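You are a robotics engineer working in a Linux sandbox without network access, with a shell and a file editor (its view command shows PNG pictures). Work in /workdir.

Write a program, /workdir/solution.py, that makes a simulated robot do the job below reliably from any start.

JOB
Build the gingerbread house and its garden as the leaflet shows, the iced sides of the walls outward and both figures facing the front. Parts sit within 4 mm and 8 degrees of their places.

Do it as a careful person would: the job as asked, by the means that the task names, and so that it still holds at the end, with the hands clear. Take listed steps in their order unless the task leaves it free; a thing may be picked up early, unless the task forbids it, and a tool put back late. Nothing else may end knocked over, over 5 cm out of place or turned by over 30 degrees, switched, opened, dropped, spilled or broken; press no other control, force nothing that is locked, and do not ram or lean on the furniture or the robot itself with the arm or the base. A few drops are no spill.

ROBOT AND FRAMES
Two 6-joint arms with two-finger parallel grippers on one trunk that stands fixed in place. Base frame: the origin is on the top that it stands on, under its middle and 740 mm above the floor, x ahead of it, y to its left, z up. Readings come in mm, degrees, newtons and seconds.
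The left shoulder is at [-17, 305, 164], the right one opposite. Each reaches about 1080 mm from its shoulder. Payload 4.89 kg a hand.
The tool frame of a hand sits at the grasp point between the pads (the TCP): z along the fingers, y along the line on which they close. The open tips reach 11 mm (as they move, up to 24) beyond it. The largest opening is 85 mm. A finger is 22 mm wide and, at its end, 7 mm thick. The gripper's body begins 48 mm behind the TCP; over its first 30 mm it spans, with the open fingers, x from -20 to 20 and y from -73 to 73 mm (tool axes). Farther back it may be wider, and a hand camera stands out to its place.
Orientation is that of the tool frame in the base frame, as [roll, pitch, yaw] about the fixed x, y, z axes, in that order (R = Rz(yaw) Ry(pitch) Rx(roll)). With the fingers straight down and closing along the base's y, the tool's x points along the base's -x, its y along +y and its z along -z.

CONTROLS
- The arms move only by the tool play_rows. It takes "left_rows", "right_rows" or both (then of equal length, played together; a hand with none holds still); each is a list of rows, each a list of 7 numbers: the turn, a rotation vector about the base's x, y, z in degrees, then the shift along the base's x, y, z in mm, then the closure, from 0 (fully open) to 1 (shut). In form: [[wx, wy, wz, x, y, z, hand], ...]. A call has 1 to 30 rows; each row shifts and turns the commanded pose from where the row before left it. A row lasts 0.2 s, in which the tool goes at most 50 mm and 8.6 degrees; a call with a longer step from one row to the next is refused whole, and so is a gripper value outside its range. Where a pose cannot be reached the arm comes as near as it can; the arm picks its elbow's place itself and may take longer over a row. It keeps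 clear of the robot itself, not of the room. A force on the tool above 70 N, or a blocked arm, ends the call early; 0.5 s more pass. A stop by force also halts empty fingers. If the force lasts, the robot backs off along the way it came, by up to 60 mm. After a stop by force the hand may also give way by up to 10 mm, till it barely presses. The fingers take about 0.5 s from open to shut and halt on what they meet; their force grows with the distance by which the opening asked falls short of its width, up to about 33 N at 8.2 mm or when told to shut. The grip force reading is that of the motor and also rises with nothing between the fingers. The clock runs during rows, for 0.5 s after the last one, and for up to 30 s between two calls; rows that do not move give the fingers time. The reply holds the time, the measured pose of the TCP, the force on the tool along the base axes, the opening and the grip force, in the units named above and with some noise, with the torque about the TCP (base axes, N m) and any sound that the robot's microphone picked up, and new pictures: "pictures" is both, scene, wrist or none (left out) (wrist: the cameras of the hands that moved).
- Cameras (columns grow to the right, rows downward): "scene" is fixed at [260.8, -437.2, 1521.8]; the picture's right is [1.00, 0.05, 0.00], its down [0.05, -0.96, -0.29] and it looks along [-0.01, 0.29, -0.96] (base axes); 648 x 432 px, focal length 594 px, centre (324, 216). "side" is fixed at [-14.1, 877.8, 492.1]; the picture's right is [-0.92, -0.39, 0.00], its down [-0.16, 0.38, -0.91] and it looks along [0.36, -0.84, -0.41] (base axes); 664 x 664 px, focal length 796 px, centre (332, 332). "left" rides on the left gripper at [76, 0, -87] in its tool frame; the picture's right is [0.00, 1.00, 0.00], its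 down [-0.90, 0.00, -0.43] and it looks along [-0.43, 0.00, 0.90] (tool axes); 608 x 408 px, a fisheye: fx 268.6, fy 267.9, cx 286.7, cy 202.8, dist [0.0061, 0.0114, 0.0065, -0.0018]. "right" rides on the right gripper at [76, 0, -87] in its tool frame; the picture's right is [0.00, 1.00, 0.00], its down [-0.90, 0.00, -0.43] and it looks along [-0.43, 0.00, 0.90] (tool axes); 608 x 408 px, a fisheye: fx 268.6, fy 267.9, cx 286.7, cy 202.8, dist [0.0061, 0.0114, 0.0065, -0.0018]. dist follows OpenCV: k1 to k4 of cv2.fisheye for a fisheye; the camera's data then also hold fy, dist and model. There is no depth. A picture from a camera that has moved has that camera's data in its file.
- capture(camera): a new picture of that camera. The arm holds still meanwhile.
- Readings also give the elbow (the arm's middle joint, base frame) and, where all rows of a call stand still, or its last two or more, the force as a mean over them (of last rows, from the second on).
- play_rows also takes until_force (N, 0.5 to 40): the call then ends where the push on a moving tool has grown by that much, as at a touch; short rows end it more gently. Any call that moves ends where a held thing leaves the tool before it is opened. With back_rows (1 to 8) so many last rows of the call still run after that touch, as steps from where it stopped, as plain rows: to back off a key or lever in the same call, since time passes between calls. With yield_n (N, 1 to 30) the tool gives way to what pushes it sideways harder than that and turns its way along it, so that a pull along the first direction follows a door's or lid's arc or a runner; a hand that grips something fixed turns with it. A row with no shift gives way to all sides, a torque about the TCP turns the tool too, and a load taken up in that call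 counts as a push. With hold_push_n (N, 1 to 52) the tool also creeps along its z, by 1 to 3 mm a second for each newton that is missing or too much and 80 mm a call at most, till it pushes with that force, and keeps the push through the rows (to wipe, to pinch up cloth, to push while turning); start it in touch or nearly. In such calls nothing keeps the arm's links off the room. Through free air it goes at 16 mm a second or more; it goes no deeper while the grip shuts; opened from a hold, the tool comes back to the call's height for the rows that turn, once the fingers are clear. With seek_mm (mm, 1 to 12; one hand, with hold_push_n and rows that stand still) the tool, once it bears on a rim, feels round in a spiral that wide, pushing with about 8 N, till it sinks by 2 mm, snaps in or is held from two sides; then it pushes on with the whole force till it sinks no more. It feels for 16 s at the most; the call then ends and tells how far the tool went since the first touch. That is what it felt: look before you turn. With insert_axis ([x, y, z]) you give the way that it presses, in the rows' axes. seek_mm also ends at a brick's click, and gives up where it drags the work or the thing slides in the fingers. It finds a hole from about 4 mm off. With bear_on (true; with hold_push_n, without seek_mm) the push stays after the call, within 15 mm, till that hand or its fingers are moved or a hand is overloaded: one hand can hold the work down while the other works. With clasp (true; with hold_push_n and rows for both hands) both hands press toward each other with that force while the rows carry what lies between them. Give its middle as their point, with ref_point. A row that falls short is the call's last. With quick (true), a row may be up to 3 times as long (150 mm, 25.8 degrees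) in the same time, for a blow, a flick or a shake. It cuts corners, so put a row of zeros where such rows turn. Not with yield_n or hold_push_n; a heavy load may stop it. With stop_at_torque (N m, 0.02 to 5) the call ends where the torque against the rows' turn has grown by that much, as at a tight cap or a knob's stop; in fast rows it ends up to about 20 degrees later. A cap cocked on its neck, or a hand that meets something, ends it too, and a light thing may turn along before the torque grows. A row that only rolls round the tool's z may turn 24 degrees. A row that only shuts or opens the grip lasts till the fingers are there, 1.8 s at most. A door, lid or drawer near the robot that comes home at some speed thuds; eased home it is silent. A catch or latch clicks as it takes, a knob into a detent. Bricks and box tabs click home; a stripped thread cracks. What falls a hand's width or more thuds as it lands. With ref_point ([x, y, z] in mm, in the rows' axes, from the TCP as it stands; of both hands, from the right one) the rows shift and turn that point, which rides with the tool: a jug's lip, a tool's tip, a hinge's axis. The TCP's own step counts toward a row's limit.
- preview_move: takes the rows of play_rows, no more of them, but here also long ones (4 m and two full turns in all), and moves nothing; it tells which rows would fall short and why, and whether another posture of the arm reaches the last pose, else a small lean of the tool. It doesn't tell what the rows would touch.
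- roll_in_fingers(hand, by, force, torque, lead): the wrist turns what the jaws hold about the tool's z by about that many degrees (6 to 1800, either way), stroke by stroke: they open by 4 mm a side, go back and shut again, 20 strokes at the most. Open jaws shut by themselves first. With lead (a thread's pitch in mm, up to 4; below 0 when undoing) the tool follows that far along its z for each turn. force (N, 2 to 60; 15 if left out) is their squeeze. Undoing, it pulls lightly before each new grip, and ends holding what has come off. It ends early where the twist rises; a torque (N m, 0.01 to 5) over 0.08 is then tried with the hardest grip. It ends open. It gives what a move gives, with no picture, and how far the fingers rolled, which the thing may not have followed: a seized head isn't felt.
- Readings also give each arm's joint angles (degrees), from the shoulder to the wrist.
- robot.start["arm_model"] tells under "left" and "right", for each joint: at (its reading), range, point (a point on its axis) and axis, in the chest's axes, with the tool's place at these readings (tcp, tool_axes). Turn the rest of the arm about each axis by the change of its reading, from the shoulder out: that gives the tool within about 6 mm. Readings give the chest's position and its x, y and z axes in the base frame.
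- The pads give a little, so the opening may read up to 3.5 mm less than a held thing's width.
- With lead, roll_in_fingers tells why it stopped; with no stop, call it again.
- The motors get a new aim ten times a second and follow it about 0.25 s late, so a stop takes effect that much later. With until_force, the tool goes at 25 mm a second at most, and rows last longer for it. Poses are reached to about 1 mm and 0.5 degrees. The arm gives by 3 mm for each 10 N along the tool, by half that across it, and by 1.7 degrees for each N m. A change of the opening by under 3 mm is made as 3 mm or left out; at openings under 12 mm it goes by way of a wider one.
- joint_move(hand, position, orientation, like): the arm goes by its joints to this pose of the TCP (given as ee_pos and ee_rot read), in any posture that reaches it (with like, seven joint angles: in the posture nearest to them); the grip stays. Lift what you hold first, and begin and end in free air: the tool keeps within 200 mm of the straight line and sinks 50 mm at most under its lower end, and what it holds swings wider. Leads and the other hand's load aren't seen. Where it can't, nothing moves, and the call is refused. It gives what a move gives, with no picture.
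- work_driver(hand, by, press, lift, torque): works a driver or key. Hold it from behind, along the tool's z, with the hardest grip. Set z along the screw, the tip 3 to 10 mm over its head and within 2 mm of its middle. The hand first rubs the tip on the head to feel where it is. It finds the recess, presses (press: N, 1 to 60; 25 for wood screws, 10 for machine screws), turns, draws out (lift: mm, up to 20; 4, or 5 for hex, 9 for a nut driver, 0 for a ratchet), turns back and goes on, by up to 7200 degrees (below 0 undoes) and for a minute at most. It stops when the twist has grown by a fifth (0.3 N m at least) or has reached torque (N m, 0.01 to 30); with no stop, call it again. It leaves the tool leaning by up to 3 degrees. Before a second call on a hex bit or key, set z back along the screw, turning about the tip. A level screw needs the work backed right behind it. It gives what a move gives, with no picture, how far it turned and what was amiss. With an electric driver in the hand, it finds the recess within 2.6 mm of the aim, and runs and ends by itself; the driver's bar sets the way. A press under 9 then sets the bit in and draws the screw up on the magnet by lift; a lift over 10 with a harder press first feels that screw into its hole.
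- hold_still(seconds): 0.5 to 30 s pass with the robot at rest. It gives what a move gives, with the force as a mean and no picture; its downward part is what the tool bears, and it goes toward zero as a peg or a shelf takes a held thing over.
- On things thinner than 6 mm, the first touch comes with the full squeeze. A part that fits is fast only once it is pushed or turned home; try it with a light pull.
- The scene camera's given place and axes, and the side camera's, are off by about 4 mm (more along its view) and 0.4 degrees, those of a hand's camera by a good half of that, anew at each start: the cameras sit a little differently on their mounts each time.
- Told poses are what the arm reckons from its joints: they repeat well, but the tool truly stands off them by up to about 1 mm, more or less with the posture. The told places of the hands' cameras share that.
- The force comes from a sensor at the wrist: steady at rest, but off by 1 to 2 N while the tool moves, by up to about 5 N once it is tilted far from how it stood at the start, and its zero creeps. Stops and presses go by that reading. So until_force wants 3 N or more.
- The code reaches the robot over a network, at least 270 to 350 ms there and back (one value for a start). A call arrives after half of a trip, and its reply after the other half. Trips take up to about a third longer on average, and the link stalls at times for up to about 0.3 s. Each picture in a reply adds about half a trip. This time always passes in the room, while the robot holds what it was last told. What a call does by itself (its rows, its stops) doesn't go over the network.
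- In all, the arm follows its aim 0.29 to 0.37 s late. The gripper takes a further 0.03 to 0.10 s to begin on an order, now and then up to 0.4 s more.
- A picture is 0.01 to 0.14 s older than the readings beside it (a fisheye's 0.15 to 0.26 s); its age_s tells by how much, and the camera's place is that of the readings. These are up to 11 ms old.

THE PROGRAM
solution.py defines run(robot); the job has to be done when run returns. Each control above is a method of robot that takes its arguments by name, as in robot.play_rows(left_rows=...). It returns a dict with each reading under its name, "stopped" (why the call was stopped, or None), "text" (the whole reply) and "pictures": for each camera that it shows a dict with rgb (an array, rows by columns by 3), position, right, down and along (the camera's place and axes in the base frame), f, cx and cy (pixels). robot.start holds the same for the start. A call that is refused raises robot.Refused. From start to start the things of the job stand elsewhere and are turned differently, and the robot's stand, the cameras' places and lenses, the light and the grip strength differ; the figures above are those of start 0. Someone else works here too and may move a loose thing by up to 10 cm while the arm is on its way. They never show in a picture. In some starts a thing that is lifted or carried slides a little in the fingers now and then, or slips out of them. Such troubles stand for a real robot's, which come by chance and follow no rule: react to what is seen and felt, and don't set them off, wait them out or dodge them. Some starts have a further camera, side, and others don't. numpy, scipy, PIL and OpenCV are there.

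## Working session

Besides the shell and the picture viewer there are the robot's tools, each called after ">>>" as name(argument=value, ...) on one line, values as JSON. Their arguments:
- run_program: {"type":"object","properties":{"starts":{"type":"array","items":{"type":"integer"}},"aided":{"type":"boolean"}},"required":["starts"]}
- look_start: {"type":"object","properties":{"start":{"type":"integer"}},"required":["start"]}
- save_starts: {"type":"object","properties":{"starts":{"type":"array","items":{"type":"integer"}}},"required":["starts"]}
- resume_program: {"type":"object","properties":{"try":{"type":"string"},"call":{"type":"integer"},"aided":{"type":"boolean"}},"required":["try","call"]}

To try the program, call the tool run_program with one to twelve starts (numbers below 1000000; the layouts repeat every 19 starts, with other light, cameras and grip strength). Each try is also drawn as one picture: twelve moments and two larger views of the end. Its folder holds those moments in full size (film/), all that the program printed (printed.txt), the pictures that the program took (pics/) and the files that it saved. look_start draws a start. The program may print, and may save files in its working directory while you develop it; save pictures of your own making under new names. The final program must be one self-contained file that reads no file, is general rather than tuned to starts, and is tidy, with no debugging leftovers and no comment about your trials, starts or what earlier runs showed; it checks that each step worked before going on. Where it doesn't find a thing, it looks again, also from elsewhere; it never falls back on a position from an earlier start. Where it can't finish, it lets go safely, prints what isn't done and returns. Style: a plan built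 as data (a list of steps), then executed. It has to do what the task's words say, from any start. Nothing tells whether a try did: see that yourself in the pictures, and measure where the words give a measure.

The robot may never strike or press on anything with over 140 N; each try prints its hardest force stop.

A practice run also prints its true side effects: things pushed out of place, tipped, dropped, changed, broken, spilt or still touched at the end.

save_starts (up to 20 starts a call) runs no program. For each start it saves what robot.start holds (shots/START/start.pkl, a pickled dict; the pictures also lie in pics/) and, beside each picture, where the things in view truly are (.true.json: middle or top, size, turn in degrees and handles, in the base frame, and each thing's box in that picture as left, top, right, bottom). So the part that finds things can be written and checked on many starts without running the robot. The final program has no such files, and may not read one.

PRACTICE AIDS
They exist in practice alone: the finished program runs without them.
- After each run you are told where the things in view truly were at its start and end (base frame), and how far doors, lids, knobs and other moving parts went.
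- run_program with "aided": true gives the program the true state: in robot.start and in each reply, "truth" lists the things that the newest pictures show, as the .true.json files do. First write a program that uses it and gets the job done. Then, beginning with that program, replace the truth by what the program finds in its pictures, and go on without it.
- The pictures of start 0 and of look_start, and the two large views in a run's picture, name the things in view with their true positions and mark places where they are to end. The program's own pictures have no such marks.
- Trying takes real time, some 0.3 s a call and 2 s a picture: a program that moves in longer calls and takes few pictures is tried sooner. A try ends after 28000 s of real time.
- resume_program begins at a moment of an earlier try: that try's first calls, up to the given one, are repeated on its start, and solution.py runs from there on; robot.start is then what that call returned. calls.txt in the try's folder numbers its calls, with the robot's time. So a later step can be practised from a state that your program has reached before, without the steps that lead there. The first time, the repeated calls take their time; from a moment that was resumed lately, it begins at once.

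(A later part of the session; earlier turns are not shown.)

```bash
cd /workdir; ls runs/027_start79 runs/027_start79/film; cat runs/027_start79/printed.txt | tail -5; cat dev/lg.py; cat dev/rec.py; cat dev/build.sh
```

```text
runs/027_start79:
calls.txt
film
film.png
log.txt
pics
printed.txt
rec.pkl
solution.py
states.pkl

runs/027_start79/film:
00_0s.png
01_85s.png
02_146s.png
03_252s.png
04_360s.png
05_504s.png
06_702s.png
07_988s.png
08_1339s.png
09_1650s.png
10_1959s.png
11_2240s.png
candy stick: the candy stick has slipped out of the fingers
The house and its garden are built.
import glob,re,sys
for d in sorted(glob.glob(f'/workdir/runs/{sys.argv[1]}_*')):
    if not glob.glob(d+'/log.txt'): continue
    S={'orange':[], 'purple':[]}; cur=None
    for l in open(d+'/log.txt'):
        m=re.search(r'pick (left|right) ([a-z ]+) \[.*grip (\d) tilt (\d+)',l)
        if m:
            cur=None
            if 'lolli' in m[2]: cur=[f'{m[1][0].upper()}g{m[3]}t{m[4]}']; S[m[2].split()[0]].append(cur)
        if cur is None: continue
        m=re.search(r'grip ([\d.]+) -> ([\d.]+) ([\d.]+)',l)
        if m and float(m[1])<21: cur.append(f'{m[2]}/{m[3]}')
        m=re.search(r'LEAN (\w+) lollipop r ([\d.]+)',l)
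        if m and S[m[1]]: S[m[1]][-1].append('r'+m[2])
        if 'placed table' in l: cur.append('TAB')
        if 'slipped' in l: cur.append('SLIP')
    for k in S: print(d[-2:],k[0],' | '.join(' '.join(c) for c in S[k]))


import pickle, time, traceback
np.set_printoptions(suppress=True, linewidth=200)
LOGF = None
def show6(T):
    return np.r_[T[:3,3],Rotation.from_matrix(T[:3,:3]).as_euler('xyz',degrees=True)].round(1)
def LOG(*a):
    print(f'[{len(REC.log)-1} p{REC.npic} t{REC.now:.0f}]', *a, file=LOGF, flush=True)
class Recorder:
    def __init__(self, robot):
        self._r = robot; self.Refused = robot.Refused; self.start = robot.start; self.log = [('start', {}, self.strip(robot.start))]; self.wall = {}; self.now = 0; self.npic = 0; self.states = []
    def strip(self, r):
        r = dict(r)
        if 'pictures' in r: r['pictures'] = {c: {k: v for k, v in p.items() if k != 'rgb'} for c, p in r['pictures'].items()}
        return r
    def __getattr__(self, name):
        def call(**kw):
            t = time.time(); r = getattr(self._r, name)(**kw); self.log.append((name, kw, self.strip(r)))
            w = self.wall.setdefault(name, [0, 0]); w[0] += 1; w[1] += time.time() - t
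            self.now = r.get('time', self.now); self.npic += len(r.get('pictures', {}))
            h = 'left' if 'left_rows' in kw else 'right'
            if r.get('stopped'): LOG('   stopped:', r['stopped'], r.get(h + '_ft_force'))
            elif 'until_force' in kw: LOG('   felt', r.get(h + '_ft_force'))
            for line in r.get('text', '').splitlines():
                if 'sound' in line.lower() or 'heard' in line.lower(): LOG('   ', line[:200])
            return r
        return call
def snapshot(self):
    return dict(call=len(REC.log) - 1, bodies=[(b.name, b.world.copy(), b.parent.name.replace('seat', 'hand') if b.parent else None) for b in self.bodies],
                mounts={a.name: a.mount.local for a in self.arms}, tools={a.name: a.tool for a in self.arms})
def _wrap(cls, name, after=None, before=None):
    f = getattr(cls, name, None)
    if f is None: return
    def g(self, *a, **k):
        t = time.process_time(); b = before(self, *a, **k) if before else None
        r = f(self, *a, **k)
        if after: after(self, r, b, time.process_time() - t, *a, **k)
        return r
    setattr(cls, name, g)
def _m0(self, views, play, *a, **k): return {b: b.local for b in play}
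def _m1(self, r, b, cpu, views, play, *a, **k):
    LOG('   fit', len(views), '; '.join(f'{x.name} {r[x].share:.2f}/{r[x].expected:.0f} {twist_of(inv(b[x]) @ x.local).round(1) if x in b else ""}' for x in r if r[x].expected > 8), f'cpu {cpu:.1f}')
    REC.states.append(snapshot(self))
_wrap(Scene, 'measure', _m1, _m0)
def _s1(self, r, b, cpu, *a, **k):
    LOG('survey lost', [x.name for x in r], f'cpu {cpu:.0f}'); REC.states.append(snapshot(self))
    for x in self.bodies:
        if not x.parent: LOG('      ', x.name, show6(x.world))
_wrap(Scene, 'survey', _s1)
_wrap(Scene, 'calibrate', lambda self, r, b, cpu, *a: LOG('mounts', [twist_of(inv(CAMERA_MOUNT) @ x.mount.local).round(2) for x in self.arms], 'board', show6(self.board.world)))
_wrap(Builder, 'carry_out', None, lambda self, step, *a: LOG('STEP', step.name, self.tries[step]))
_wrap(Builder, 'grasp', None, lambda self, arm, part, grip, hold: LOG('  pick', arm.name, part.name, show6(part.world), 'grip', [*part.kind.grips,*part.kind.last_resorts].index(grip), 'tilt %.0f' % tilt_of(part.world @ hold), 'tool in part', show6(hold)))
def _d1(self, r, part, cpu, arm, step):
    off = min((twist_of(inv(step.place @ t) @ part.local) for t in part.shape.symmetries), key=lambda w: norm(w[3:]))
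    LOG('  placed', step.name, 'off by', off.round(1))
_wrap(Builder, 'set_down', _d1, lambda self, arm, step: arm.load)
_wrap(Arm, 'open_to', lambda self, r, b, cpu, opening: self.force > 0.5 and LOG('   grip', round(opening, 2), '->', self.opening, self.force))
def _c1(self, r, b, cpu, arm, views, doubt):
    LOG('   held', 'doubt' if doubt else '', twist_of(inv(b) @ arm.seat.local).round(1), 'w', arm.opening, arm.force, 'on board', show6(inv(self.board.world) @ arm.load.world), f'cpu {cpu:.1f}')
_wrap(Builder, 'check_load', _c1, lambda self, arm, *a: arm.seat.local)
def _cs(self, r, b, cpu, arm, views):
    LOG('   held', 'doubt', '[stem]', r, len(views), 'turned %.1f' % math.degrees(math.acos(min(1, b[:3, 2] @ arm.load.world[:3, 2]))), 'w', arm.opening, arm.force, 'on board', show6(inv(self.board.world) @ arm.load.world), f'cpu {cpu:.1f}')
_wrap(Builder, 'check_stem', _cs, lambda self, arm, *a: arm.load.world)
_wrap(Builder, 'check_lean', lambda self, r, b, cpu, part, step, views: (LOG('  LEAN', part.name, 'r %.1f z %.1f' % (norm((part.local - step.place)[:2, 3]), 0), f'{r.share:.2f}/{r.expected:.0f}', len(views)), REC.states.append(snapshot(self))))
_fs = find_stem
def find_stem(*a):
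    r = _fs(*a); LOG('    lead %.1f' % r[1]); return r
_wrap(Scene, 'inspect', lambda self, r, b, cpu, part: LOG('  inspected', part.name, show6(b), '->', show6(part.world), f'cpu {cpu:.0f}'), lambda self, part: part.world)
_wrap(Planner, 'choose', lambda self, r, b, cpu, *a, **k: LOG('  chose', r[0].name, show6(self.board.world @ r[0].place), 'cost %.1f' % (r[1].cost if r[1] else -1), f'cpu {cpu:.0f}'))
_wrap(Builder, 'check_stance', lambda self, r, b, cpu, part, views: LOG('  STANCE', twist_of(inv(b) @ part.local).round(1)), lambda self, part, views: part.local)
_wrap(Builder, 'set_upright', lambda self, r, part, cpu, arm, step: LOG('  UPRIGHT', twist_of(inv(step.place) @ part.local).round(1)), lambda self, arm, step: arm.load)
_wrap(Builder, 'let_go', None, lambda self, arm: LOG('  let go'))
_wrap(Planner, 'dragging', lambda self, r, b, cpu, part: LOG('  DRAG', r[0].name, show6(r[1]), r[2].round(), f'cpu {cpu:.0f}'))
_wrap(Scene, 'track_down', None, lambda self, views, part: LOG('  TRACK', part.name))
_init = Setback.__init__
def _si(self, *a): _init(self, *a); LOG('SETBACK', *a)
Setback.__init__ = _si
_run = run
def run(robot):
    global REC, LOGF
    LOGF = open('log.txt', 'w'); REC = Recorder(robot); t = time.time()
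    try:
        _run(REC)
    except Exception:
        print(traceback.format_exc()[-700:]); LOG(traceback.format_exc())
    finally:
        pickle.dump(REC.log, open('rec.pkl', 'wb')); pickle.dump(REC.states, open('states.pkl', 'wb'))
        LOG('wall %.0f cpu %.0f' % (time.time() - t, time.process_time()), {k: (v[0], round(v[1])) for k, v in REC.wall.items()})
#!/bin/bash
# usage: build.sh [extra files...]   (no args: the final program)
cd /workdir; cat src/*.py "$@" > solution.py; python3 -m py_compile solution.py && wc -l solution.py
```

```bash
cd /workdir; cat src/70_work.py
```

```text
# ----------------------------------------------------------------------------
# The work: choosing a grasp, picking a part up and setting it down
# ----------------------------------------------------------------------------

FAR, NEAR = 90.0, 36.0
LIFT, HOVER, RETREAT = 35.0, 22.0, 45.0
LEAST_ROOM = 0.8
STEEPEST = 78.0
SHUT = 13.0  # the opening of fingers that press on something
TRIES = 16
TOLERANCES = (2.2, 3), (2.6, 4.5), (3, 6)  # how near a part has to get to each pose of its way, try after try
STEM_LEAD = 1.5
LEAN = 1.8  # how far aside a lollipop's ball is let go
CREEP = (0.25, 0.6, 0.25, 0.6, 0.2, 0.6)  # the share of a grip's slide that needs no strong evidence

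Picks = collections.namedtuple("Picks", "arm part grip holds costs")
Pick = collections.namedtuple("Pick", "arm part grip hold cost")


def approach_stroke(tools):
    """The poses that a hand passes on its way to a grasp, as a stack of stacks."""
    return np.array([backed(tools, distance) for distance in (0, 12, NEAR, FAR)])


def lift_stroke(tools):
    return np.array([raised(tools, height) for height in (0, 15, LIFT)])


def place_stroke(way, holds):
    """The same for setting down along a way. `holds` are tool poses in the part's frame."""
    tools = [point @ holds for point in way]
    midway = straight(way[-2], way[-1], [0.5])[0] @ holds
    return np.array([*tools[::-1], midway, raised(tools[0], HOVER), *(backed(tools[-1], d) for d in (15, RETREAT))])


def turns_of(kind):
    return kind.shape.symmetries[::len(kind.shape.symmetries) // 24 or 1]


class Planner(Scene):
    def __init__(self, robot):
        super().__init__(robot)
        self.tries = collections.Counter()

    def holder_of(self, step):
        """The part that sits in the step's place, if one does.

        A lollipop that leans far is set anew, but only a few times."""
        for part in self.bodies:
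            if part.kind is step.kind and all(part is not arm.load for arm in self.arms):
                angle = 8 if not step.socket else 6.3 if self.tries[step] < 7 else 12
                if part.shape.alike(part.world, self.board.world @ step.place, 3.5, angle):
                    return part
        return None

    def pending(self):
        return [step for step in PLAN if not self.holder_of(step)]

    def spares(self, kind):
        """The parts of a kind that are still to be built in. One that lies on the board has to go first."""
        built = [self.holder_of(step) for step in PLAN]
        parts = [part for part in self.bodies if part.kind is kind and part not in built]
        middles = [apply(inv(self.board.world) @ part.world, part.shape.middle) for part in parts]
        return [part for part, middle in zip(parts, middles) if (np.abs(middle) < self.board.shape.high)[:2].all()] or parts

    def stroke_costs(self, arm, stroke, opening, ignore=()):
        """How much each of the strokes is disliked for its tilt and for want of room; infinite where it won't do.

        Once the part is in hand, it may use up some of the reserves that were planned for it."""
        reserve, least = (JOINT_RESERVE / 2, 0) if arm.load else (JOINT_RESERVE, LEAST_ROOM)
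        joints = joints_at(arm.side, stroke, reserve).reshape(len(stroke), -1, 6)
        smooth = (np.abs(joints - joints[0]).max((0, 2)) < 60) & (tilt_of(stroke[0]) < STEEPEST - 2 * least)
        room, beside = np.where(smooth, np.inf, -np.inf), np.full((len(PARKS), len(smooth)), np.inf)
        for stage in joints:
            hopeful = np.flatnonzero(room > least)
            for batch in np.array_split(hopeful, len(hopeful) // 200 + 1) if len(hopeful) else ():
                room[batch] = np.minimum(room[batch], arm.room(stage[batch], opening, ignore, alone=True))
                beside[:, batch] = np.minimum(beside[:, batch], [arm.room_to_other(stage[batch], park) for park in PARKS])
        room = np.minimum(room, beside.max(0) - 4)
        cost = (tilt_of(stroke[0]) / 45) ** 2 + 3 / np.clip(room, LEAST_ROOM, 8)
        return np.where(room > least, cost + norm(stroke[0, :, :2, 3] - SHOULDER[:2] * [1, arm.side]) / 600, np.inf)

    def place_costs(self, arm, step, part, grip, holds):
        """The same for the step, for each hold and each of the like ways to turn the part."""
        stroke = place_stroke(self.board.world @ step.way, (turns_of(step.kind) @ holds[:, None]).reshape(-1, 4, 4))
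        return self.stroke_costs(arm, stroke, grip.opening, [part]).reshape(len(holds), -1)

    def load_costs(self, arm, step):
        return self.place_costs(arm, step, arm.load, arm.grip, arm.hold[None])[0]

    def picks_of(self, part, shuffle=0.0, last_resorts=()):
        """All the ways to pick the part up."""
        found = []
        for arm, grip in itertools.product(self.arms, [*part.kind.grips, *last_resorts]):
            holds, costs = grip.holds_for(part.world)
            for stroke, opening, ignore in ((approach_stroke, grip.opening, []), (lift_stroke, grip.width, [part])):
                if len(holds):
                    costs = costs + self.stroke_costs(arm, stroke(part.world @ holds), opening, ignore) / 2
                    holds, costs = holds[costs < np.inf], costs[costs < np.inf]
            if len(holds):
                found.append(Picks(arm, part, grip, holds, costs + self.random.uniform(0, shuffle, len(costs))))
        return found

    def picks_at(self, part, world):
        """The same, if the part were in this pose."""
        before = part.local, part.parent
        part.put(world)
        picks = self.picks_of(part)
        part.local, part.parent = before
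        return picks

    def best_pick(self, step, picks):
        """Of these picks the one that suits the step best, or None."""
        place, options = self.board.world @ step.place, []
        for arm, part, grip, holds, costs in picks:
            likely = np.argsort(costs + (tilt_of(place @ holds) / 45) ** 2)[:600 // len(turns_of(step.kind))]
            costs = costs[likely] + self.place_costs(arm, step, part, grip, holds[likely]).min(1)
            costs += norm(part.world[:3, 3] - place[:3, 3]) / 200
            options += [Pick(arm, part, grip, holds[likely[costs.argmin()]], costs.min())] if costs.min() < np.inf else []
        return min(options, key=lambda pick: pick.cost, default=None)

    def stopovers(self, part, least=0.0):
        """Steps that put the part down in a free place at least so far off: standing in a rack, or lying on the table."""
        def nearest(places, others, needed):
            places = np.array([place for place in places if norm(place[:3, 3] - part.world[:3, 3]) >= least])
            places = places[room_among(carried(places, part.kind.shape.balls), others, table=False) > needed]
            return inv(self.board.world) @ places[np.argsort(norm(places[:, :3, 3] - part.world[:3, 3]))[:14]]

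        others, steps = [other for other in self.bodies if other is not part], []
        racks = [tray.world @ pose(side * x, y, TRAY_TOP, yaw=yaw) for side, tray in self.trays.items()
                 for x, y, _ in RACKS.values() for yaw in (0, 180)]
        for stand in part.kind.stands:
            places = nearest([rack @ stand for rack in racks], [other for other in others if other.kind], 6)
            steps += [Step("rack", part.kind, place, (raised(place, 16), raised(place, -0.5))) for place in places]
        for rest in part.kind.rests[:-1] or part.kind.rests:
            spots = self.random.uniform([200, -520, 0], [600, 660, 360], (150, 3))
            places = nearest([pose(x, y, yaw=yaw) @ rest for x, y, yaw in spots], others, 28)
            steps += [Step("table", part.kind, place, (raised(place, 16), raised(place, 1))) for place in places]
        return steps

    def detour(self, step, part, picks):
        """A stopover from which the part gets to its place, straight or by way of a second one, and the pick for it."""
        stopovers = self.stopovers(part)
        onward = functools.cache(lambda stopover: self.picks_at(part, self.board.world @ stopover.place))
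        last = functools.cache(lambda stopover: self.best_pick(step, onward(stopover)))
        firsts = sorted(((first, pick) for first in stopovers if (pick := self.best_pick(first, picks))), key=lambda o: o[1].cost)
        options = list(itertools.islice((option for option in firsts if last(option[0])), 6))
        if options:
            return min(options, key=lambda option: option[1].cost + last(option[0]).cost)
        return next(((first, pick) for first, pick in firsts
                     if any(last(second) and self.best_pick(second, onward(first)) for second in stopovers)), None)

    def clearing(self, step, part):
        """A stopover for a loose part that keeps the fingers from this one, and the pick for it."""
        built, balls = [self.holder_of(step) for step in PLAN], carried(part.world[None], part.shape.balls)
        rooms = {other: room_among(balls, [other], False, 90)[0] for other in self.bodies
                 if other.kind and other is not part and other not in built}
        near = sorted((other for other in rooms if rooms[other] < 90), key=rooms.get)
        self.bodies[:] = [body for body in self.bodies if body not in near]
        picks = self.picks_of(part) if near else []
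        helps = picks and (self.best_pick(step, picks) or self.detour(step, part, picks))
        self.bodies += near
        for other in near if helps else ():
            picks = self.picks_of(other)
            for stopover in self.stopovers(other, 150) if picks else ():
                if stopover.name == "rack" and (pick := self.best_pick(stopover, picks)):
                    return stopover, pick
        return None

    def choose(self, step, shuffle):
        """The step to take, and the pick for it: this one, or else one that makes a part handier.

        Failing both, the pick is any that gets a part out of its tight spot, or None."""
        picks = {part: self.picks_of(part, shuffle) for part in self.spares(step.kind)}
        if not picks:
            raise Setback(f"no {step.kind.name} is to be found")
        if pick := self.best_pick(step, sum(picks.values(), [])):
            return step, pick
        for part in picks:
            if option := self.detour(step, part, picks[part]) or self.clearing(step, part):
                return option
        options = [Pick(arm, part, grip, holds[costs.argmin()], costs.min())
                   for part in picks for arm, _, grip, holds, costs in self.picks_of(part, shuffle, part.kind.last_resorts)]
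        return step, min(options, key=lambda pick: pick.cost, default=None)

    def dragging(self, part):
        """How a part that can't be grasped is best drawn aside: the arm, its tool's pose at the touch, and the shift."""
        middle, others = apply(part.world, part.shape.middle), [body for body in self.bodies if body is not part]
        balls = carried(raised(part.world, 2)[None], part.shape.balls)[0]
        least = min(room_among(balls[None], others, False)[0], 2) - 2.5
        options = []
        for _ in range(200):
            arm, shift = self.random.choice(self.arms), np.r_[self.random.uniform(-50, 50, 2), 0]
            spot = self.random.normal(middle, [10, 10, 0]) + 100 * UP
            depth = part.shape.cast(apply(inv(part.world), spot), -part.world[2:3, :3])[0][0]
            lean = pose(yaw=self.random.uniform(0, 360)) @ pose(pitch=self.random.uniform(-25, 25))
            touch = backed(shifted(lean @ FINGERS_DOWN, spot - min(depth, 200) * UP), finger_reach(SHUT))
            sweep = np.linspace(0, shift, 8)
            stroke = np.array([[raised(touch, FAR)], *([shifted(touch, way)] for way in sweep)])
            if (len(options) < 12 and room_among(balls + np.c_[sweep, np.zeros(8)][:, None], others, False).min() > least
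                    and self.stroke_costs(arm, stroke, SHUT, [part])[0] < np.inf):
                count = sum(len(found.holds) for found in self.picks_at(part, shifted(part.world, shift)))
                options.append((min(count, 30) + norm(shift) / 10, arm, touch, shift))
        if not options:
            raise Setback(f"there is no way to take hold of the {part.name}")
        return max(options, key=lambda option: option[0])[1:]


class Builder(Planner):
    fumbles = 0  # how often the part in hand could not be set down

    def grasp(self, arm, part, grip, hold):
        goal = part.world @ hold
        arm.claim(np.concatenate([approach_stroke(goal), lift_stroke(goal)]))
        arm.travel(backed(goal, FAR))
        arm.open_to(grip.opening)
        self.unsure.add(part)
        views = []
        for _ in range(2):
            views.append(arm.look())
            before, local = part.world, part.local
            if not self.measure(views, {**self.ground_near(part), part: part.kind.play})[part].good:
                part.local = local
                raise Setback(f"the {part.name} is not where it was")
            goal = shifted(goal, (part.world - before)[:3, 3]) if grip.ball else part.world @ hold
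            if arm.room(joints_at(arm.side, goal), alone=True)[0] < -1:
                raise Setback(f"there is no room to grasp the {part.name}")
            arm.move(backed(goal, NEAR))
        if arm.feel([goal]):
            raise Setback(f"the fingers met something on their way to the {part.name}")
        arm.take(part, grip, inv(part.world) @ goal)
        self.unsure.remove(part)
        self.fumbles = 0

    def neighbours(self, part):
        return [other for other in family_of(self.board, self.bodies)[1:]
                if other is not part and norm(other.world[:3, 3] - part.world[:3, 3]) < 130]

    def check_ground(self, part, views):
        grounds = self.ground_near(part)
        matches = self.measure(views, grounds, self.neighbours(part), (9, 6, 4, 2.5, 1.5))
        for ground in grounds:
            if matches[ground].missing and matches[ground].expected > 300:
                raise Setback(f"the {ground.name} is not where it was")

    def check_load(self, arm, views, doubt):
        """Measures how the held part sits in the fingers and over the board; in `doubt`, it may have slid far."""
        part, seat, held = arm.load, arm.seat, arm.seat.local
        self.check_ground(part, views)
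        if arm.grip.ball:
            fit(views, self.bodies, [part], {seat: (0.6, 0.4, 0.6, 0.2, 0.2, 0.2)})
            return
        match = settle(views, self.bodies, part, seat, [(held, 0)], np.multiply(arm.grip.slide, CREEP))
        if doubt or not match.good:
            crept = seat.local
            slid = settle(views, self.bodies, part, seat, arm.slides(held), arm.grip.slide)
            surprise = min(2 * sum(gap(crept, seat.local)), 0.12 * match.expected, 20)
            match, seat.local = (slid, seat.local) if slid.score > match.score + surprise else (match, crept)
        if match.missing:
            seat.local = held
            raise Setback(f"the {part.name} does not sit in the fingers as it did")

    def check_stem(self, arm, views):
        """Measures where a held lollipop's stem points, if the pictures leave no doubt of it. Returns whether they do."""
        part, seat, held = arm.load, arm.seat, (arm.load.local, arm.seat.local)
        self.check_ground(part, views)
        for _ in range(2):
            fit(views, self.bodies, [part], {seat: arm.grip.slide}, (9, 5, 2.5, 1.5))
            world, lead = find_stem(views, part.world)
            part.put(world, seat)
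        fit(views, self.bodies, [part], {seat: arm.grip.slide}, (4, 2.5, 1.5))
        if lead < STEM_LEAD:
            part.local, seat.local = held
        return lead >= STEM_LEAD

    def size_up(self, arm, step, stroke):
        """Measures the load as it hovers over its place. Returns the arms that have it in view."""
        part = arm.load
        passed = [part.world] if arm.grip.ball else self.board.world @ step.way[-2:]
        points = np.concatenate([apply(T, part.shape.outline) for T in passed])
        views = [arm.look()]
        views += self.watch(arm.other, points, views, stroke)
        if not arm.grip.ball:
            self.check_load(arm, views, True)
            return [arm, arm.other][:len(views)]
        for _ in range(3 if step.socket else 1):
            views += self.watch(arm.other, points, views, stroke)
            if self.check_stem(arm, views) or not step.socket:
                return [arm, arm.other][:len(views)]
        raise Setback(f"it is not plain where the stem of the {part.name} points")

    def ease_off(self, arm, place):
        """Lays a lollipop's stem against the wall of its socket and frees the ball by and by, so that it doesn't topple."""
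        aside = LEAN * unit(np.cross(arm.tool[:3, 1], UP)) + (place - arm.load.world)[:3, 3] * [1, 1, 0]
        arm.feel([raised(arm.tool, 2), raised(shifted(arm.tool, aside), 2), shifted(arm.tool, aside)])
        arm.unload()
        for slack in (0.7, 3.8):
            arm.open_to(arm.grip.width + slack)

    def check_lean(self, part, step, views):
        """Measures how far a lollipop leans in its socket."""
        self.check_ground(part, views)
        part.parent, ring = self.board, [5 * ray_from(azimuth, 0)[:2] for azimuth in range(0, 360, 60)]
        starts = [(leaning(step.place, *offset), 0) for offset in [(0, 0), *ring]]
        match = settle(views, self.bodies, part, part, starts, (2, 2, 0.4, 1, 1, 0))
        part.local = leaning(step.place, *(part.local - step.place)[:2, 3])
        return match

    def check_stance(self, part, views):
        """Measures a built part anew if it proves to lean in its rails."""
        before = part.local
        starts = [(before, 0), *((before @ pose(roll=roll), 20) for roll in (-5, 5))]
        match = settle(views, self.bodies, part, part, starts, (0.5, 0.5, 0.3, 2, 0.3, 0.5))
        if not match.good or gap(before, part.local)[1] < 3:
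            part.local = before

    def check_rest(self, part, step, views):
        """Measures where a part has come to rest, and whether its neighbours still stand as they did."""
        if step.socket:
            matches = {part: self.check_lean(part, step, views)}
        else:
            matches = self.measure(views, {**self.ground_near(part), part: part.kind.play}, self.neighbours(part))
        for other, match in matches.items():
            if other is not part and other.kind is GABLE and match.expected > 60 and not match.good:
                self.check_stance(other, views)
        if matches[part].missing:
            self.bodies.remove(part)
            raise Setback(f"the {part.name} did not stay in its place")

    def release(self, arm, step, place, eyes):
        """Lets the load go, draws the hand back, and looks at the outcome."""
        part = arm.load
        self.ease_off(arm, self.board.world @ place) if step.socket else arm.unload()
        part.local, part.parent = place, self.board
        arm.open_to(arm.grip.opening)
        arm.move(backed(arm.tool, RETREAT), step=12)
        self.check_rest(part, step, [eye.look() for eye in eyes])

    def set_down(self, arm, step):
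        part, costs = arm.load, self.load_costs(arm, step)
        turn = turns_of(step.kind)[costs.argmin()]
        self.fumbles += 1

        def tool_for(point):
            return self.board.world @ point @ turn @ arm.hold

        stroke = place_stroke(self.board.world @ step.way, turn @ arm.hold)
        arm.claim(stroke)
        arm.travel(raised(tool_for(step.way[0]), HOVER * (2 * self.fumbles - 1 if step.socket else 1)))
        eyes = self.size_up(arm, step, stroke)

        for last, point in zip((raised(step.way[0], HOVER), *step.way), step.way):
            for tolerance in TOLERANCES[:1 if step.socket else None]:
                goals = [tool_for(last), tool_for(point)]
                if arm.room(joints_at(arm.side, goals), ignore=[part], alone=True).min() < -1:
                    raise Setback(f"the {part.name} has shifted too far in the fingers")
                touched = arm.feel(goals)
                self.check_load(arm, [eye.look() for eye in eyes], touched)
                if part.shape.alike(part.world, self.board.world @ point, *tolerance):
                    break
                arm.feel([tool_for(last) @ inv(tool_for(point)) @ arm.tool] if touched else [tool_for(last)], force=8)
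            else:
                raise Setback(f"the {part.name} does not go into its place")
        self.release(arm, step, step.place @ turn, eyes)

    def set_upright(self, arm, step):
        """Straightens a part that leans in its rails without taking it out."""
        arm.feel([self.board.world @ step.place @ arm.hold])
        self.release(arm, step, step.place, [arm])

    def let_go(self, arm):
        """Lowers the load onto a free patch of the table, however it is held, and opens the fingers."""
        part, reach = arm.load, 1.5 * arm.load.shape.radius
        spots = self.random.uniform([200, -520, 0], [600, 660, 360], (300, 3))
        lows = np.array([pose(x, y, finger_reach(arm.opening) + 6, yaw=yaw) @ FINGERS_DOWN for x, y, yaw in spots])
        others = [body for body in self.bodies if body is not part]
        room = room_among(carried(lows, np.zeros((1, 4))), others, table=False, enough=reach + 40)
        for low in lows[np.argsort(norm(lows[:, :3, 3] - arm.tool[:3, 3]) / 20 - room)][:40]:
            joints = joints_at(arm.side, [low, raised(low, 2 * reach), raised(low, 2 * reach + FAR)], JOINT_RESERVE)
            if arm.room(joints, ignore=[part], alone=True).min() > 0 and (way := arm.route(joints[1])) is not None:
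                arm.follow(way)
                arm.feel([low], force=3)
                self.bodies.remove(arm.unload())
                arm.open_to(arm.grip.opening)
                return arm.move(raised(arm.tool, FAR), step=12)
        raise Setback(f"there is no place to put the {part.name} down")

    def lay_aside(self, arm):
        stopovers = self.stopovers(arm.load) if self.fumbles < 4 else []
        costs = [self.load_costs(arm, stopover).min() + 5 * (stopover.name == "table") for stopover in stopovers]
        if min(costs, default=np.inf) == np.inf:
            return self.let_go(arm)
        self.set_down(arm, stopovers[np.argmin(costs)])

    def drag(self, part):
        """Draws a part out of a tight spot, with the fingertips pressed lightly on it."""
        arm, touch, shift = self.dragging(part)
        arm.claim(np.array([touch, shifted(touch, shift)]))
        arm.travel(raised(touch, FAR))
        arm.open_to(SHUT)
        arm.move(raised(touch, 15))
        self.unsure.add(part)
        if not arm.feel([raised(touch, -15)], force=3):
            raise Setback(f"the {part.name} is not where it was")
        start = arm.tool
        arm.play(straight(start, shifted(start, shift), eased(norm(shift) / 3)), hold_push_n=4)
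        part.put(shifted(part.world, (arm.tool - start)[:3, 3] * [1, 1, 0]))
        arm.move(raised(arm.tool, FAR), step=12)

    def carry_out(self, step):
        """Takes the step, or a step toward it."""
        for arm in self.arms:
            if arm.load:
                fitting = arm.load.kind is step.kind and self.fumbles < 3 and self.load_costs(arm, step).min() < np.inf
                return self.set_down(arm, step) if fitting else self.lay_aside(arm)
        for part in self.spares(step.kind):
            if part in self.unsure:
                self.inspect(part)
        if part := self.holder_of(step):
            return part.put(part.world, self.board)
        step, pick = self.choose(step, shuffle=0.4 * self.tries[step])
        if not pick:
            return self.drag(self.spares(step.kind)[0])
        arm, part, grip, hold, _ = pick
        self.grasp(arm, part, grip, hold)
        distance, angle = gap(part.world, self.board.world @ step.place)
        if step.kind is GABLE and distance < 2.5 and angle < 10:
            return self.set_upright(arm, step)
        arm.move(raised(arm.tool, LIFT), step=12)
        if self.load_costs(arm, step).min() < np.inf:
            self.set_down(arm, step)

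    def withdraw(self):
        """Takes the hands out from among the things, as far as the arms reach."""
        for arm in self.arms:
            goals = np.array([(raised if arm.load else backed)(arm.tool, RETREAT * share) for share in (1, 0.5)])
            goals = goals[~np.isnan(joints_at(arm.side, goals)[:, 0])]
            if len(goals) and arm.room(arm.joints)[0] < TRAVEL_ROOM and arm.tool[2, 3] < 200:
                with contextlib.suppress(Setback):
                    arm.feel(goals[:1], force=8)

    def review(self):
        """Looks the whole table over and, once all is built, the lollipops closely, since they may sag."""
        self.withdraw()
        views = self.take_stock()
        if not self.calibrated:
            self.calibrate(views)
        for step in PLAN:
            if step.socket and not self.pending() and (views := self.close_views(self.holder_of(step))):
                self.check_rest(self.holder_of(step), step, views)

    def build(self):
        """Works through the plan, with a review at the start, after each setback and at the end."""
        for arm in self.arms:
            arm.move(raised(arm.tool, max(380 - arm.tool[2, 3], 0)))
        in_doubt = True
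        while (pending := self.pending()) or in_doubt:
            step = pending[0] if pending else PLAN[-1]
            if self.tries[step] == TRIES:
                return
            try:
                if in_doubt:
                    self.review()
                    in_doubt = False
                else:
                    self.carry_out(step)
                    self.tries[step] += 1
                    in_doubt = not self.pending()
            except (Setback, self.robot.Refused) as setback:
                print(f"{step.name}: {setback}")
                self.tries[step] += 1
                in_doubt = True

    def leave(self):
        """Puts down what is still held, and takes the hands well clear."""
        self.withdraw()
        for arm in self.arms:
            with contextlib.suppress(Setback):
                if arm.load:
                    self.let_go(arm)
                arm.park()


def run(robot):
    builder = Builder(robot)
    for stage in (builder.build, builder.leave):
        try:
            stage()
        except (Setback, robot.Refused) as trouble:
            print(f"Stopped: {trouble}")
    pending = builder.pending()
    print("Not done: " + ", ".join(step.name for step in pending) if pending else "The house and its garden are built.")
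```

```bash
cd /workdir; cat dev/show.sh; grep -v "fit \|felt\|^\[[0-9]* p[0-9]* t[0-9]*\]       " runs/027_start75/log.txt | awk -F'[][ ]' '$2>=405 && $2<=560' | cut -c1-220 | head -70
```

```text
#!/bin/bash
cd /workdir
show () 
{ 
    grep -v "^\[[^]]*\]        [a-z]" runs/$1/log.txt | awk -F'[][ ]' -v a=$2 -v b=$3 '$2+0>=a && $2+0<=b' | sed -E 's/ p[0-9]+ t[0-9]+//; s/ +/ /g; s/\[ /[/g; s/ cpu [0-9.]+//; s/lollipop/lol/g' | cut -c1-${W:-170}
}
show "$@"
[407 p162 t1124]   placed snowman off by [-0.6  0.2  0.3  0.2  0.1 -0. ]
[407 p162 t1124] STEP orange lollipop 0
[411 p164 t1137]   inspected orange lollipop [326.9 486.9  18.2  87.5   0.6 113.3] -> [327.1 488.   18.8  93.6   0.6 113.9] cpu 5
[411 p164 t1137]   chose rack [415.7 454.8   7.9  -0.    0.1  88.8] cost 4.8 cpu 12
[411 p164 t1137]   pick left fence [265.6 453.9   7.8   0.   -0.1 -91.2] grip 2 tilt 12 tool in part [  0.    1.6  31.6 180.  -12.  -90. ]
[419 p166 t1172]    grip 70.0 -> 71.5 3.3
[425 p168 t1189]    held doubt [ 0.5  0.3 -0.7  1.  -1.   0.5] w 71.5 3.7 on board [-355.3  110.1   46.3    1.2   -1.4  178.4] cpu 4.4
[428 p170 t1196]    held  [-0.2  0.1  0.3  0.2 -0.1 -0. ] w 71.5 3.5 on board [-355.2  110.6   24.3   -0.1    0.2  179.1] cpu 0.7
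[431 p172 t1201]    held  [ 0.1  0.  -0.4  0.1  0.  -0.4] w 71.5 4.1 on board [-355.   109.8    8.     0.3   -0.1  179.4] cpu 0.6
[435 p174 t1207]   placed rack off by [0.  0.4 0.3 0.  0.  0.4]
[435 p174 t1207] STEP orange lollipop 1
[435 p174 t1207]   chose rack [264.9 453.5   7.8   0.   -0.  -91.2] cost 4.0 cpu 14
[435 p174 t1207]   pick left fence [415.2 454.8   8.3  -0.    0.1  89.2] grip 0 tilt 24 tool in part [ -6.1   0.   43.6 180.   24.  180. ]
[445 p176 t1251]    grip 6.5 -> 6.8 1.5
[447 p176 t1254]    grip 6.45 -> 6.8 2.6
[449 p176 t1258]    grip 6.4 -> 6.8 3.5
[456 p178 t1281]    held doubt [ 0.7  0.2 -1.5 -0.2  0.6  0. ] w 6.8 3.8 on board [-354.9  -40.2   47.2    0.1    0.9   -1.1] cpu 3.5
[459 p180 t1288]    held  [ 0.1  0.  -0.1 -0.1 -0.1  0.1] w 6.8 3.7 on board [-354.   -40.2   23.3    0.2   -0.3   -1.2] cpu 0.6
[460 p180 t1293]    stopped: stopped in row 8 (left hand): the force on the tool changed by as much as was asked; the commanded pose now lies on the row's line, as far along as the tool got [0.3, -0.1, 1.1]
[462 p182 t1293]    held doubt [-0.1  0.1 -0.2  0.1  0.7 -0.1] w 6.8 3.2 on board [-354.1  -40.3    8.5   -0.4    0.8   -1.2] cpu 3.0
[466 p184 t1301]   placed rack off by [-0.1 -0.1  0.6  0.1  0.3  0.1]
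[466 p184 t1301] STEP orange lollipop 2
[466 p184 t1301]   chose rack [415.2 454.8   8.1  -0.1   0.1  88.9] cost 4.8 cpu 13
[466 p184 t1301]   pick left fence [264.8 453.7   8.4   0.1   0.3 -91.1] grip 2 tilt 12 tool in part [   0.     1.6   31.6 -180.    12.    90. ]
[477 p186 t1351]    grip 70.0 -> 71.5 3.1
[482 p188 t1370]    held doubt [-0.6  0.1  0.  -0.7  0.3 -0.5] w 71.5 3.8 on board [-355.2  109.6   46.4    0.1   -0.7  179.4] cpu 4.4
[485 p190 t1378]    held  [-0.1  0.   0.1 -0.1  0.1 -0. ] w 71.5 3.7 on board [-355.1  109.9   24.1    0.2   -0.3  178.9] cpu 0.7
[488 p192 t1382]    held  [-0.1 -0.1 -0.2 -0.3  0.2  0. ] w 71.5 4.1 on board [-355.1  110.1    7.8    0.5   -0.2  179. ] cpu 0.6
[492 p194 t1388]   placed rack off by [ 0.1 -0.1  0.2  0.2  0.  -0.1]
[492 p194 t1388] STEP orange lollipop 3
[492 p194 t1388]   chose rack [264.9 453.8   7.8   0.1  -0.  -91.2] cost 4.0 cpu 14
[492 p194 t1388]   pick left fence [415.3 454.9   8.3   0.1   0.1  88.8] grip 0 tilt 24 tool in part [ -6.1   0.   43.6 180.   24.  180. ]
[501 p196 t1430]    grip 6.5 -> 6.8 1.8
[503 p196 t1433]    grip 6.45 -> 6.8 3.3
[510 p198 t1458]    held doubt [ 1.6  0.2 -1.  -0.   0.4 -0. ] w 6.8 3.6 on board [-355.3  -39.8   46.7    0.1    0.2   -1. ] cpu 3.4
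[513 p200 t1464]    held  [ 0.2  0.1 -0.3  0.   0.1  0. ] w 6.8 2.8 on board [-354.4  -39.8   23.6    0.1    0.3   -1.6] cpu 0.6
[514 p200 t1469]    stopped: stopped in row 8 (left hand): the force on the tool changed by as much as was asked; the commanded pose now lies on the row's line, as far along as the tool got [0.1, 0.0, 0.8]
[516 p202 t1469]    held doubt [-0.1  0.1 -0.4 -0.   0.8 -0. ] w 6.8 3.5 on board [-353.7  -40.4    8.7    0.1    0.6   -1. ] cpu 3.0
[520 p204 t1478]   placed rack off by [ 0.5 -0.2  0.6  0.2  0.1  0.3]
[520 p204 t1478] STEP orange lollipop 4
[520 p204 t1478]   chose rack [415.1 454.8   8.1  -0.1   0.   89. ] cost 4.8 cpu 12
[520 p204 t1478]   pick left fence [264.8 453.3   8.4   0.2   0.1 -90.9] grip 2 tilt 12 tool in part [   0.     1.6   31.6 -180.    12.    90. ]
[531 p206 t1526]    grip 70.0 -> 71.5 2.9
[533 p206 t1530]    grip 69.4 -> 71.2 4.6
[540 p208 t1551]    held doubt [-0.1  0.1 -0.2 -0.8 -0.7 -0.5] w 71.2 5.4 on board [-355.6  109.4   46.1   -1.    -0.7  179.9] cpu 3.6
[543 p210 t1558]    held  [-0.1  0.   0.1 -0.1 -0.1 -0.1] w 71.2 5.1 on board [-355.3  110.7   24.2   -0.2    0.1  179.2] cpu 0.5
[546 p212 t1562]    held  [-0.1 -0.   0.1 -0.2  0.4  0.1] w 71.5 5.3 on board [-355.1  109.6    7.8    0.2   -0.2  179.2] cpu 0.5
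[550 p214 t1568]   placed rack off by [-0.   0.4  0.1  0.3  0.  -0.2]
[550 p214 t1568] STEP orange lollipop 5
[550 p214 t1568]   chose rack [264.6 453.9   7.8   0.1  -0.  -91.2] cost 4.0 cpu 12
[550 p214 t1568]   pick left fence [414.7 454.8   8.3   0.2   0.1  88.8] grip 0 tilt 24 tool in part [ -6.1   0.   43.6 180.   24.  180. ]
[560 p216 t1609]    grip 6.5 -> 6.8 1.6
```

```bash
cd /workdir; cat src/50_arm.py
```

```text
# ----------------------------------------------------------------------------
# An arm: its readings, its moves and its camera
# ----------------------------------------------------------------------------

TRAVEL_ROOM = 12.0
SELF_ROOM = 15.0
LINK_ROOM = np.c_[np.zeros((len(LINK_OF_BALL), 3)), np.where(LINK_OF_BALL < 4, 2, 1) * SELF_ROOM]
SNAG_ROOM = 10.0  # degrees kept from a posture that the robot would not take
LOAD_ROOM = 6.0
JOINT_SPREAD = np.array([28.0, 20.0, 22.0, 28.0, 24.0, 40.0])


class Setback(Exception):
    """Something did not go as planned, so that the step has to be begun anew."""


class Blocked(Setback):
    """An arm finds no free way."""


class Missing(Setback):
    """A part is not where it is looked for."""


def turns_between(tools):
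    return Rotation.from_matrix(tools[1:, :3, :3] @ np.swapaxes(tools[:-1, :3, :3], 1, 2)).as_rotvec(degrees=True)


def efforts(tools, step, turn):
    """How many rows each stretch between successive poses needs."""
    return np.maximum(norm(np.diff(tools[:, :3, 3], axis=0)) / step, norm(turns_between(tools)) / turn)


def straight(start, end, fractions):
    turn = Rotation.from_matrix(end[:3, :3] @ start[:3, :3].T).as_rotvec()
    tools = np.tile(start, (len(fractions), 1, 1))
    tools[:, :3, :3] = Rotation.from_rotvec(np.outer(fractions, turn)).as_matrix() @ start[:3, :3]
    tools[:, :3, 3] += np.outer(fractions, end[:3, 3] - start[:3, 3])
    return tools


def eased(effort):
    """The fractions of a move after each row, with a soft start and a soft end."""
    speeds = np.r_[0.25, 0.6, np.ones(max(math.ceil(effort - 1.7), 0)), 0.6, 0.25, 0.08, 0]
    return np.cumsum(speeds) / speeds.sum()


def facing(target, ray, distance, roll, above=12):
    """The tool pose whose camera sees the target along this ray, some degrees above the middle of its picture."""
    level = unit(np.cross(ray, [-0.01, 0.0, 1.0]))
    T = np.eye(4)
    T[:3] = np.c_[level, np.cross(ray, level), ray, target - distance * ray]
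    return T @ pose(yaw=roll) @ pose(roll=-above) @ inv(CAMERA_MOUNT)


def explore(start, end, free, random):
    """Grows a tree of free stretches from either end till the two meet. Returns the corners of a way, or None."""
    def nearest(tree, joints):
        return min(tree, key=lambda way: norm((way[-1] - joints) / JOINT_SPREAD))

    trees = [[start]], [[end]]
    for turn in range(400):
        aim = random.normal(start + random.uniform() * (end - start) - [0, 15, 5, 20, 0, 0], JOINT_SPREAD)
        way = nearest(trees[turn % 2], aim)
        stride = min(random.uniform(0.3, 1.5) / norm((aim - way[-1]) / JOINT_SPREAD), 1)
        corner = np.clip(way[-1] + stride * (aim - way[-1]), JOINT_LOW + JOINT_RESERVE, JOINT_HIGH - JOINT_RESERVE)
        if free(way[-1], corner):
            trees[turn % 2].append(way + [corner])
            other = nearest(trees[1 - turn % 2], corner)
            if free(corner, other[-1]):
                rest = (way + [corner] + other[::-1])[::-1 if turn % 2 else 1]
                corners = []
                while len(rest) > 1:
                    corners.append(rest[0])
                    rest = rest[next((k for k in range(len(rest) - 1, 1, -1) if free(rest[0], rest[k])), 1):]
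                return corners + rest
    return None


class Arm:
    def __init__(self, robot, name, obstacles):
        self.robot, self.name, self.obstacles = robot, name, obstacles
        self.side = 1 if name == "left" else -1
        self.fixtures = np.concatenate([MAST, rod(SHOULDER * [1, -self.side, 0], SHOULDER * [1, -self.side, 1], 112, 5)])
        self.mount = Body("mount", local=CAMERA_MOUNT)
        self.random = np.random.default_rng(0)
        self.other = self.load = self.grip = None
        self.snags = []
        self.seat = Body("seat")  # the frame between the pads that the load rides in
        self.told, self.hand = np.eye(4), Body("hand", local=np.eye(4))
        self.read(robot.start)
        self.closure = closure_for(self.opening)

    @property
    def tool(self):
        """The tool's pose: the one that is told, with what the last pictures corrected."""
        return self.hand.local

    @property
    def hold(self):
        """The tool's pose in the frame of its load."""
        return inv(self.seat.local @ self.load.local)

    def assume(self, tool):
        """Gives the hand a new frame, so that earlier pictures keep theirs."""
        self.hand = self.seat.parent = Body("hand", local=tool)

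    def read(self, reply):
        told = pose(*reply[f"{self.name}_ee_pos"], *reply[f"{self.name}_ee_rot"])
        self.assume(self.tool @ inv(self.told) @ told)
        self.told = told
        self.joints = np.delete(reply[f"{self.name}_joint angles"], 2)
        self.opening, self.force = reply[f"{self.name}_grip_width"], reply[f"{self.name}_grasp_force"]

    def balls(self):
        links = link_balls(skeleton(self.side, self.joints)[0])
        return np.concatenate([links[0], carried(self.tool[None], hand_balls(self.opening))[0]])

    def bulk(self, joints, opening=None, loaded=True):
        """A cover of the arm, the hand and its load that no other part of the robot should enter."""
        points, tools = skeleton(self.side, joints)
        hand = hand_bulk(opening or self.opening)
        if self.load and loaded:
            hand = np.concatenate([hand, np.insert(apply(inv(self.hold), self.load.shape.outline), 3, 13, axis=1)])
        return np.concatenate([(link_balls(points) + LINK_ROOM)[:, LINK_OF_BALL > 0], carried(tools, hand)], axis=1)

    def room_to_other(self, joints, other_joints):
        """For each of a stack of joint angles, the least room to the other arm in any of these postures."""
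        return room_between(self.bulk(joints), self.other.bulk(other_joints).reshape(1, -1, 4))

    def room(self, joints, opening=None, ignore=(), alone=False):
        """The room that the arm keeps from everything, for a stack of joint angles.

        With `alone`, neither its load nor the other arm counts."""
        joints = np.reshape(joints, (-1, 6))
        room, valid = np.full(len(joints), -np.inf), ~np.isnan(joints).any(1)
        if not valid.any():
            return room
        points, tools = skeleton(self.side, joints[valid])
        opening = opening or self.opening
        links, bulk, hand = link_balls(points), self.bulk(joints[valid], opening, not alone), hand_balls(opening)
        others = self.fixtures
        if not alone:
            others = np.concatenate([others, self.other.bulk(self.other.joints)[0]])
            if self.load:
                hand = np.concatenate([hand, carried(inv(self.hold)[None], self.load.shape.balls + [0, 0, 0, LOAD_ROOM])[0]])
        balls = np.concatenate([links[:, LINK_OF_BALL > 1], carried(tools, hand)], axis=1)
        bodies = [body for body in self.obstacles if body is not self.load and body not in ignore]
        hands = bulk[:, np.count_nonzero(LINK_OF_BALL):]
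        wrist = np.concatenate([links[:, LINK_OF_BALL > 6], hands], axis=1)
        room[valid] = np.min([room_among(balls, bodies), room_between(bulk, others[None]),
                              room_between(wrist, links[:, LINK_OF_BALL < 3]) - SELF_ROOM,
                              room_between(hands, links[:, LINK_OF_BALL == 4]) - SELF_ROOM,
                              *(np.abs(joints[valid] - snag).max(1) - SNAG_ROOM for snag in self.snags)], axis=0)
        return room

    def play(self, tools, **options):
        """Takes the tool through these poses, one a row. Returns why it was stopped, if it was."""
        tools = np.concatenate([self.tool[None], tools])
        rows = np.c_[turns_between(tools), np.diff(tools[:, :3, 3], axis=0), np.full(len(tools) - 1, self.closure)]
        for first in range(0, len(rows), 30):
            reply = self.robot.play_rows(**{f"{self.name}_rows": rows[first:first + 30].tolist()}, **options)
            self.read(reply)
            if self.load and self.force < 0.6:
                self.read(self.robot.hold_still(seconds=0.5))
            if self.load and self.force < 0.6:
                part = self.unload()
                self.obstacles.remove(part)
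                raise Setback(f"the {part.name} has slipped out of the fingers")
            if reply["stopped"]:
                return reply["stopped"]
            misses = [sum(gap(self.tool, tool)) for tool in tools[first:first + 31]]
            if misses[-1] > 15:
                snag = joints_at(self.side, tools[first + min(np.argmin(misses) + 1, len(misses) - 1)])
                self.snags += list(snag[~np.isnan(snag[:, 0])])
                raise Setback(f"the {self.name} arm fell short")
        return None

    def arrive(self, tools, leeway=3.5, **options):
        """The same, where it has to get to the last pose unless it is to stop at a touch. Returns whether it did stop."""
        stopped = self.play(tools, **options)
        distance, angle = gap(self.tool, tools[-1])
        if not (stopped and options) and (stopped or max(distance, 1.7 * angle) > leeway):
            raise Setback(f"the {self.name} arm did not arrive ({stopped or 'it fell short'})")
        return stopped is not None

    def move(self, goal, step=30.0):
        self.arrive(straight(self.tool, goal, eased(efforts(np.array([self.tool, goal]), step, 5.0)[0])))

    def feel(self, goals, force=4.0):
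        """Goes slowly through the goals and stops at a touch. Returns whether there was one."""
        corners = np.array([self.tool, *goals])
        counts = np.ceil(efforts(corners, 4.0, 2.5) + 1)
        tools = [straight(a, b, 1 - (1 - np.arange(1, count + 1) / count) ** 1.2) for a, b, count in zip(corners, goals, counts)]
        return self.arrive(np.concatenate(tools), until_force=force)

    def open_to(self, opening):
        self.closure = closure_for(opening)
        self.play(np.array([self.tool] * 3))

    def take(self, part, grip, hold):
        """Shuts the fingers on the part, a little farther each time till they hold it."""
        for squeeze, enough in grip.squeezes:
            self.open_to(grip.width - squeeze)
            if self.force > enough and abs(self.opening - grip.width) < 3.5 + grip.width / 25:
                self.load, self.grip = part, grip
                self.seat.local = pose(z=finger_reach(grip.width) - grip.depth)
                part.put(self.tool @ inv(hold), self.seat)
                part.shape = part.kind.shape.squashed(hold[:3, 1], min(0.03, 0.6 / grip.width))
                return
            self.open_to(grip.opening)
        raise Setback(f"the fingers did not get hold of the {part.name}")

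    def slides(self, seat):
        """Poses that the load's seat may have slid to from this one, and how unlikely each is."""
        down = unit(self.tool[2, :3] @ seat[:3, :3] * [-1, 0, -1])
        widest = 4 * self.grip.slide[4]
        turns = np.linspace(-widest, widest, int(widest / 9) * 2 + 1)
        return [(seat @ pose(*depth * down, pitch=turn), 0.1 * (depth + abs(turn))) for depth in (0, 7, 14) for turn in turns]

    def unload(self):
        part, self.load = self.load, None
        part.put(part.world)
        part.shape = part.kind.shape
        return part

    def stretch(self, a, b):
        """Joint angles in small steps from a to b."""
        return np.linspace(a, b, int(efforts(skeleton(self.side, np.linspace(a, b, 9))[1], 9, 3).sum()) + 2)

    def perils(self, starts, ends):
        """For the stretch from each start to each end, how long it is and how much harm a slip of the load would do.

        A load is best carried low, and not over other parts."""
        tools = skeleton(self.side, np.linspace(starts[:, None], ends, 7, axis=2).reshape(-1, 6))[1]
        harm = np.ones(len(tools))
        if self.load:
            load = (tools @ inv(self.hold) @ np.r_[self.load.shape.middle, 1])[:, :3]
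            parts = np.array([apply(body.world, body.shape.middle) for body in self.obstacles if body.kind and body is not self.load])
            harm = load[:, 2] * (1 + 2 * np.exp(-(norm(load[:, None, :2] - parts[:, :2]) / 60) ** 2).sum(1))
        perils = np.r_[efforts(tools, 42, 15) * (harm[1:] + harm[:-1]), 0]
        return perils.reshape(len(starts), len(ends), 7)[..., :-1].sum(2)

    def ways_to(self, end):
        """The corners of ways that are worth trying, the least perilous first."""
        ends, vias = np.array([self.joints, end]), []
        for near, far in (ends, ends[::-1]):
            above = [raised(skeleton(self.side, near)[1][0], height) for height in (25, 50, 110, 200)]
            aside = skeleton(self.side, near + self.random.uniform(0, 0.5, (70, 1)) * (far - near))[1]
            aside[:, :3, 3] += self.random.normal([0, 0, 30], [60, 60, 40], (70, 3))
            joints = joints_at(self.side, [*above, *aside] if self.load else above, JOINT_RESERVE / 2)
            vias.append([tuple(via) for via in (near, *joints[self.room(joints) > TRAVEL_ROOM][:24])])
        firsts, seconds = map(np.array, vias)
        perils = self.perils(ends[:1], firsts).T + self.perils(firsts, seconds) + self.perils(seconds, ends[1:]).T
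        ways = list(itertools.product(vias[0][:1], *vias, vias[1][:1]))
        return [ways[index] for index in np.argsort(perils, axis=None)]

    def route(self, end):
        """A free way to these joint angles, as a stack of joint angles, or None. Near its ends it may be tighter."""
        start_room, end_room = self.room([self.joints, end])
        if end_room < 0:
            return None

        def free(a, b, margin=TRAVEL_ROOM):
            joints = self.stretch(a, b)
            needed = np.minimum(start_room + 0.3 * np.abs(joints - self.joints).max(1),
                                end_room + 0.3 * np.abs(joints - end).max(1)).clip(None, margin + 2) - 2
            return all((self.room(joints[first::4]) > needed[first::4]).all() for first in (2, 0, 1, 3))

        known, ways = functools.cache(free), self.ways_to(end)
        free_ways = (way for margin in (TRAVEL_ROOM + 7, TRAVEL_ROOM) for way in ways
                     if all(known(way[k], way[k + 1], margin) for k in (0, 2, 1)))
        corners = next(free_ways, None) or explore(self.joints, end, free, self.random)
        return corners and np.concatenate([self.stretch(a, b) for a, b in zip(corners, corners[1:])])

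    def follow(self, joints):
        """Goes along a way, the slower the less room it has."""
        room = np.convolve(np.pad(self.room(joints), 3, "edge"), np.ones(7) / 7, "valid")
        pace = np.interp(room[1:], [10, 28], [0.35, 1])
        effort = np.r_[0, np.cumsum(efforts(skeleton(self.side, joints)[1], 42, 7.5) / pace + 1e-6)]
        rows = np.stack([np.interp(eased(effort[-1]) * effort[-1], effort, q) for q in joints.T], axis=1)
        self.assume(self.told)
        self.arrive(skeleton(self.side, rows)[1], leeway=10)

    def parks_clear_of(self, other_joints):
        """The parking postures that leave the other arm room for these postures, the nearest first."""
        room = self.room_to_other(PARKS, other_joints)
        order = np.argsort(norm((PARKS - self.joints) / JOINT_SPREAD) - np.minimum(room, 40))
        return PARKS[order[room[order] > 0]]

    def park(self, other_joints=None):
        for park in self.parks_clear_of(self.other.joints if other_joints is None else other_joints):
            if (way := self.route(park)) is not None:
                return self.follow(way)
        raise Blocked(f"the {self.name} arm cannot make way")

    def claim(self, tools):
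        """Sends the other arm off if it is in the way of these poses."""
        joints = joints_at(self.side, tools)
        joints = joints[~np.isnan(joints[:, 0])]
        if len(joints) and self.room_to_other(joints, self.other.joints).min() < TRAVEL_ROOM:
            self.other.park(joints)

    def travel(self, goal):
        """Goes to the goal through free air. The other arm makes way if it has to."""
        end = joints_at(self.side, goal)[0]
        self.claim(goal)
        way = self.route(end)
        for park in () if np.isnan(end[0]) else self.other.parks_clear_of(end):
            if way is None and (aside := self.other.route(park)) is not None:
                self.other.follow(aside)
                way = self.route(end)
        if way is None:
            raise Blocked(f"there is no free way for the {self.name} arm")
        self.follow(way)

    def look(self):
        picture = self.robot.capture(camera=self.name)["pictures"][self.name]
        return View(picture, self.hand, self.mount, np.concatenate([self.balls(), self.other.balls(), MAST]))
```

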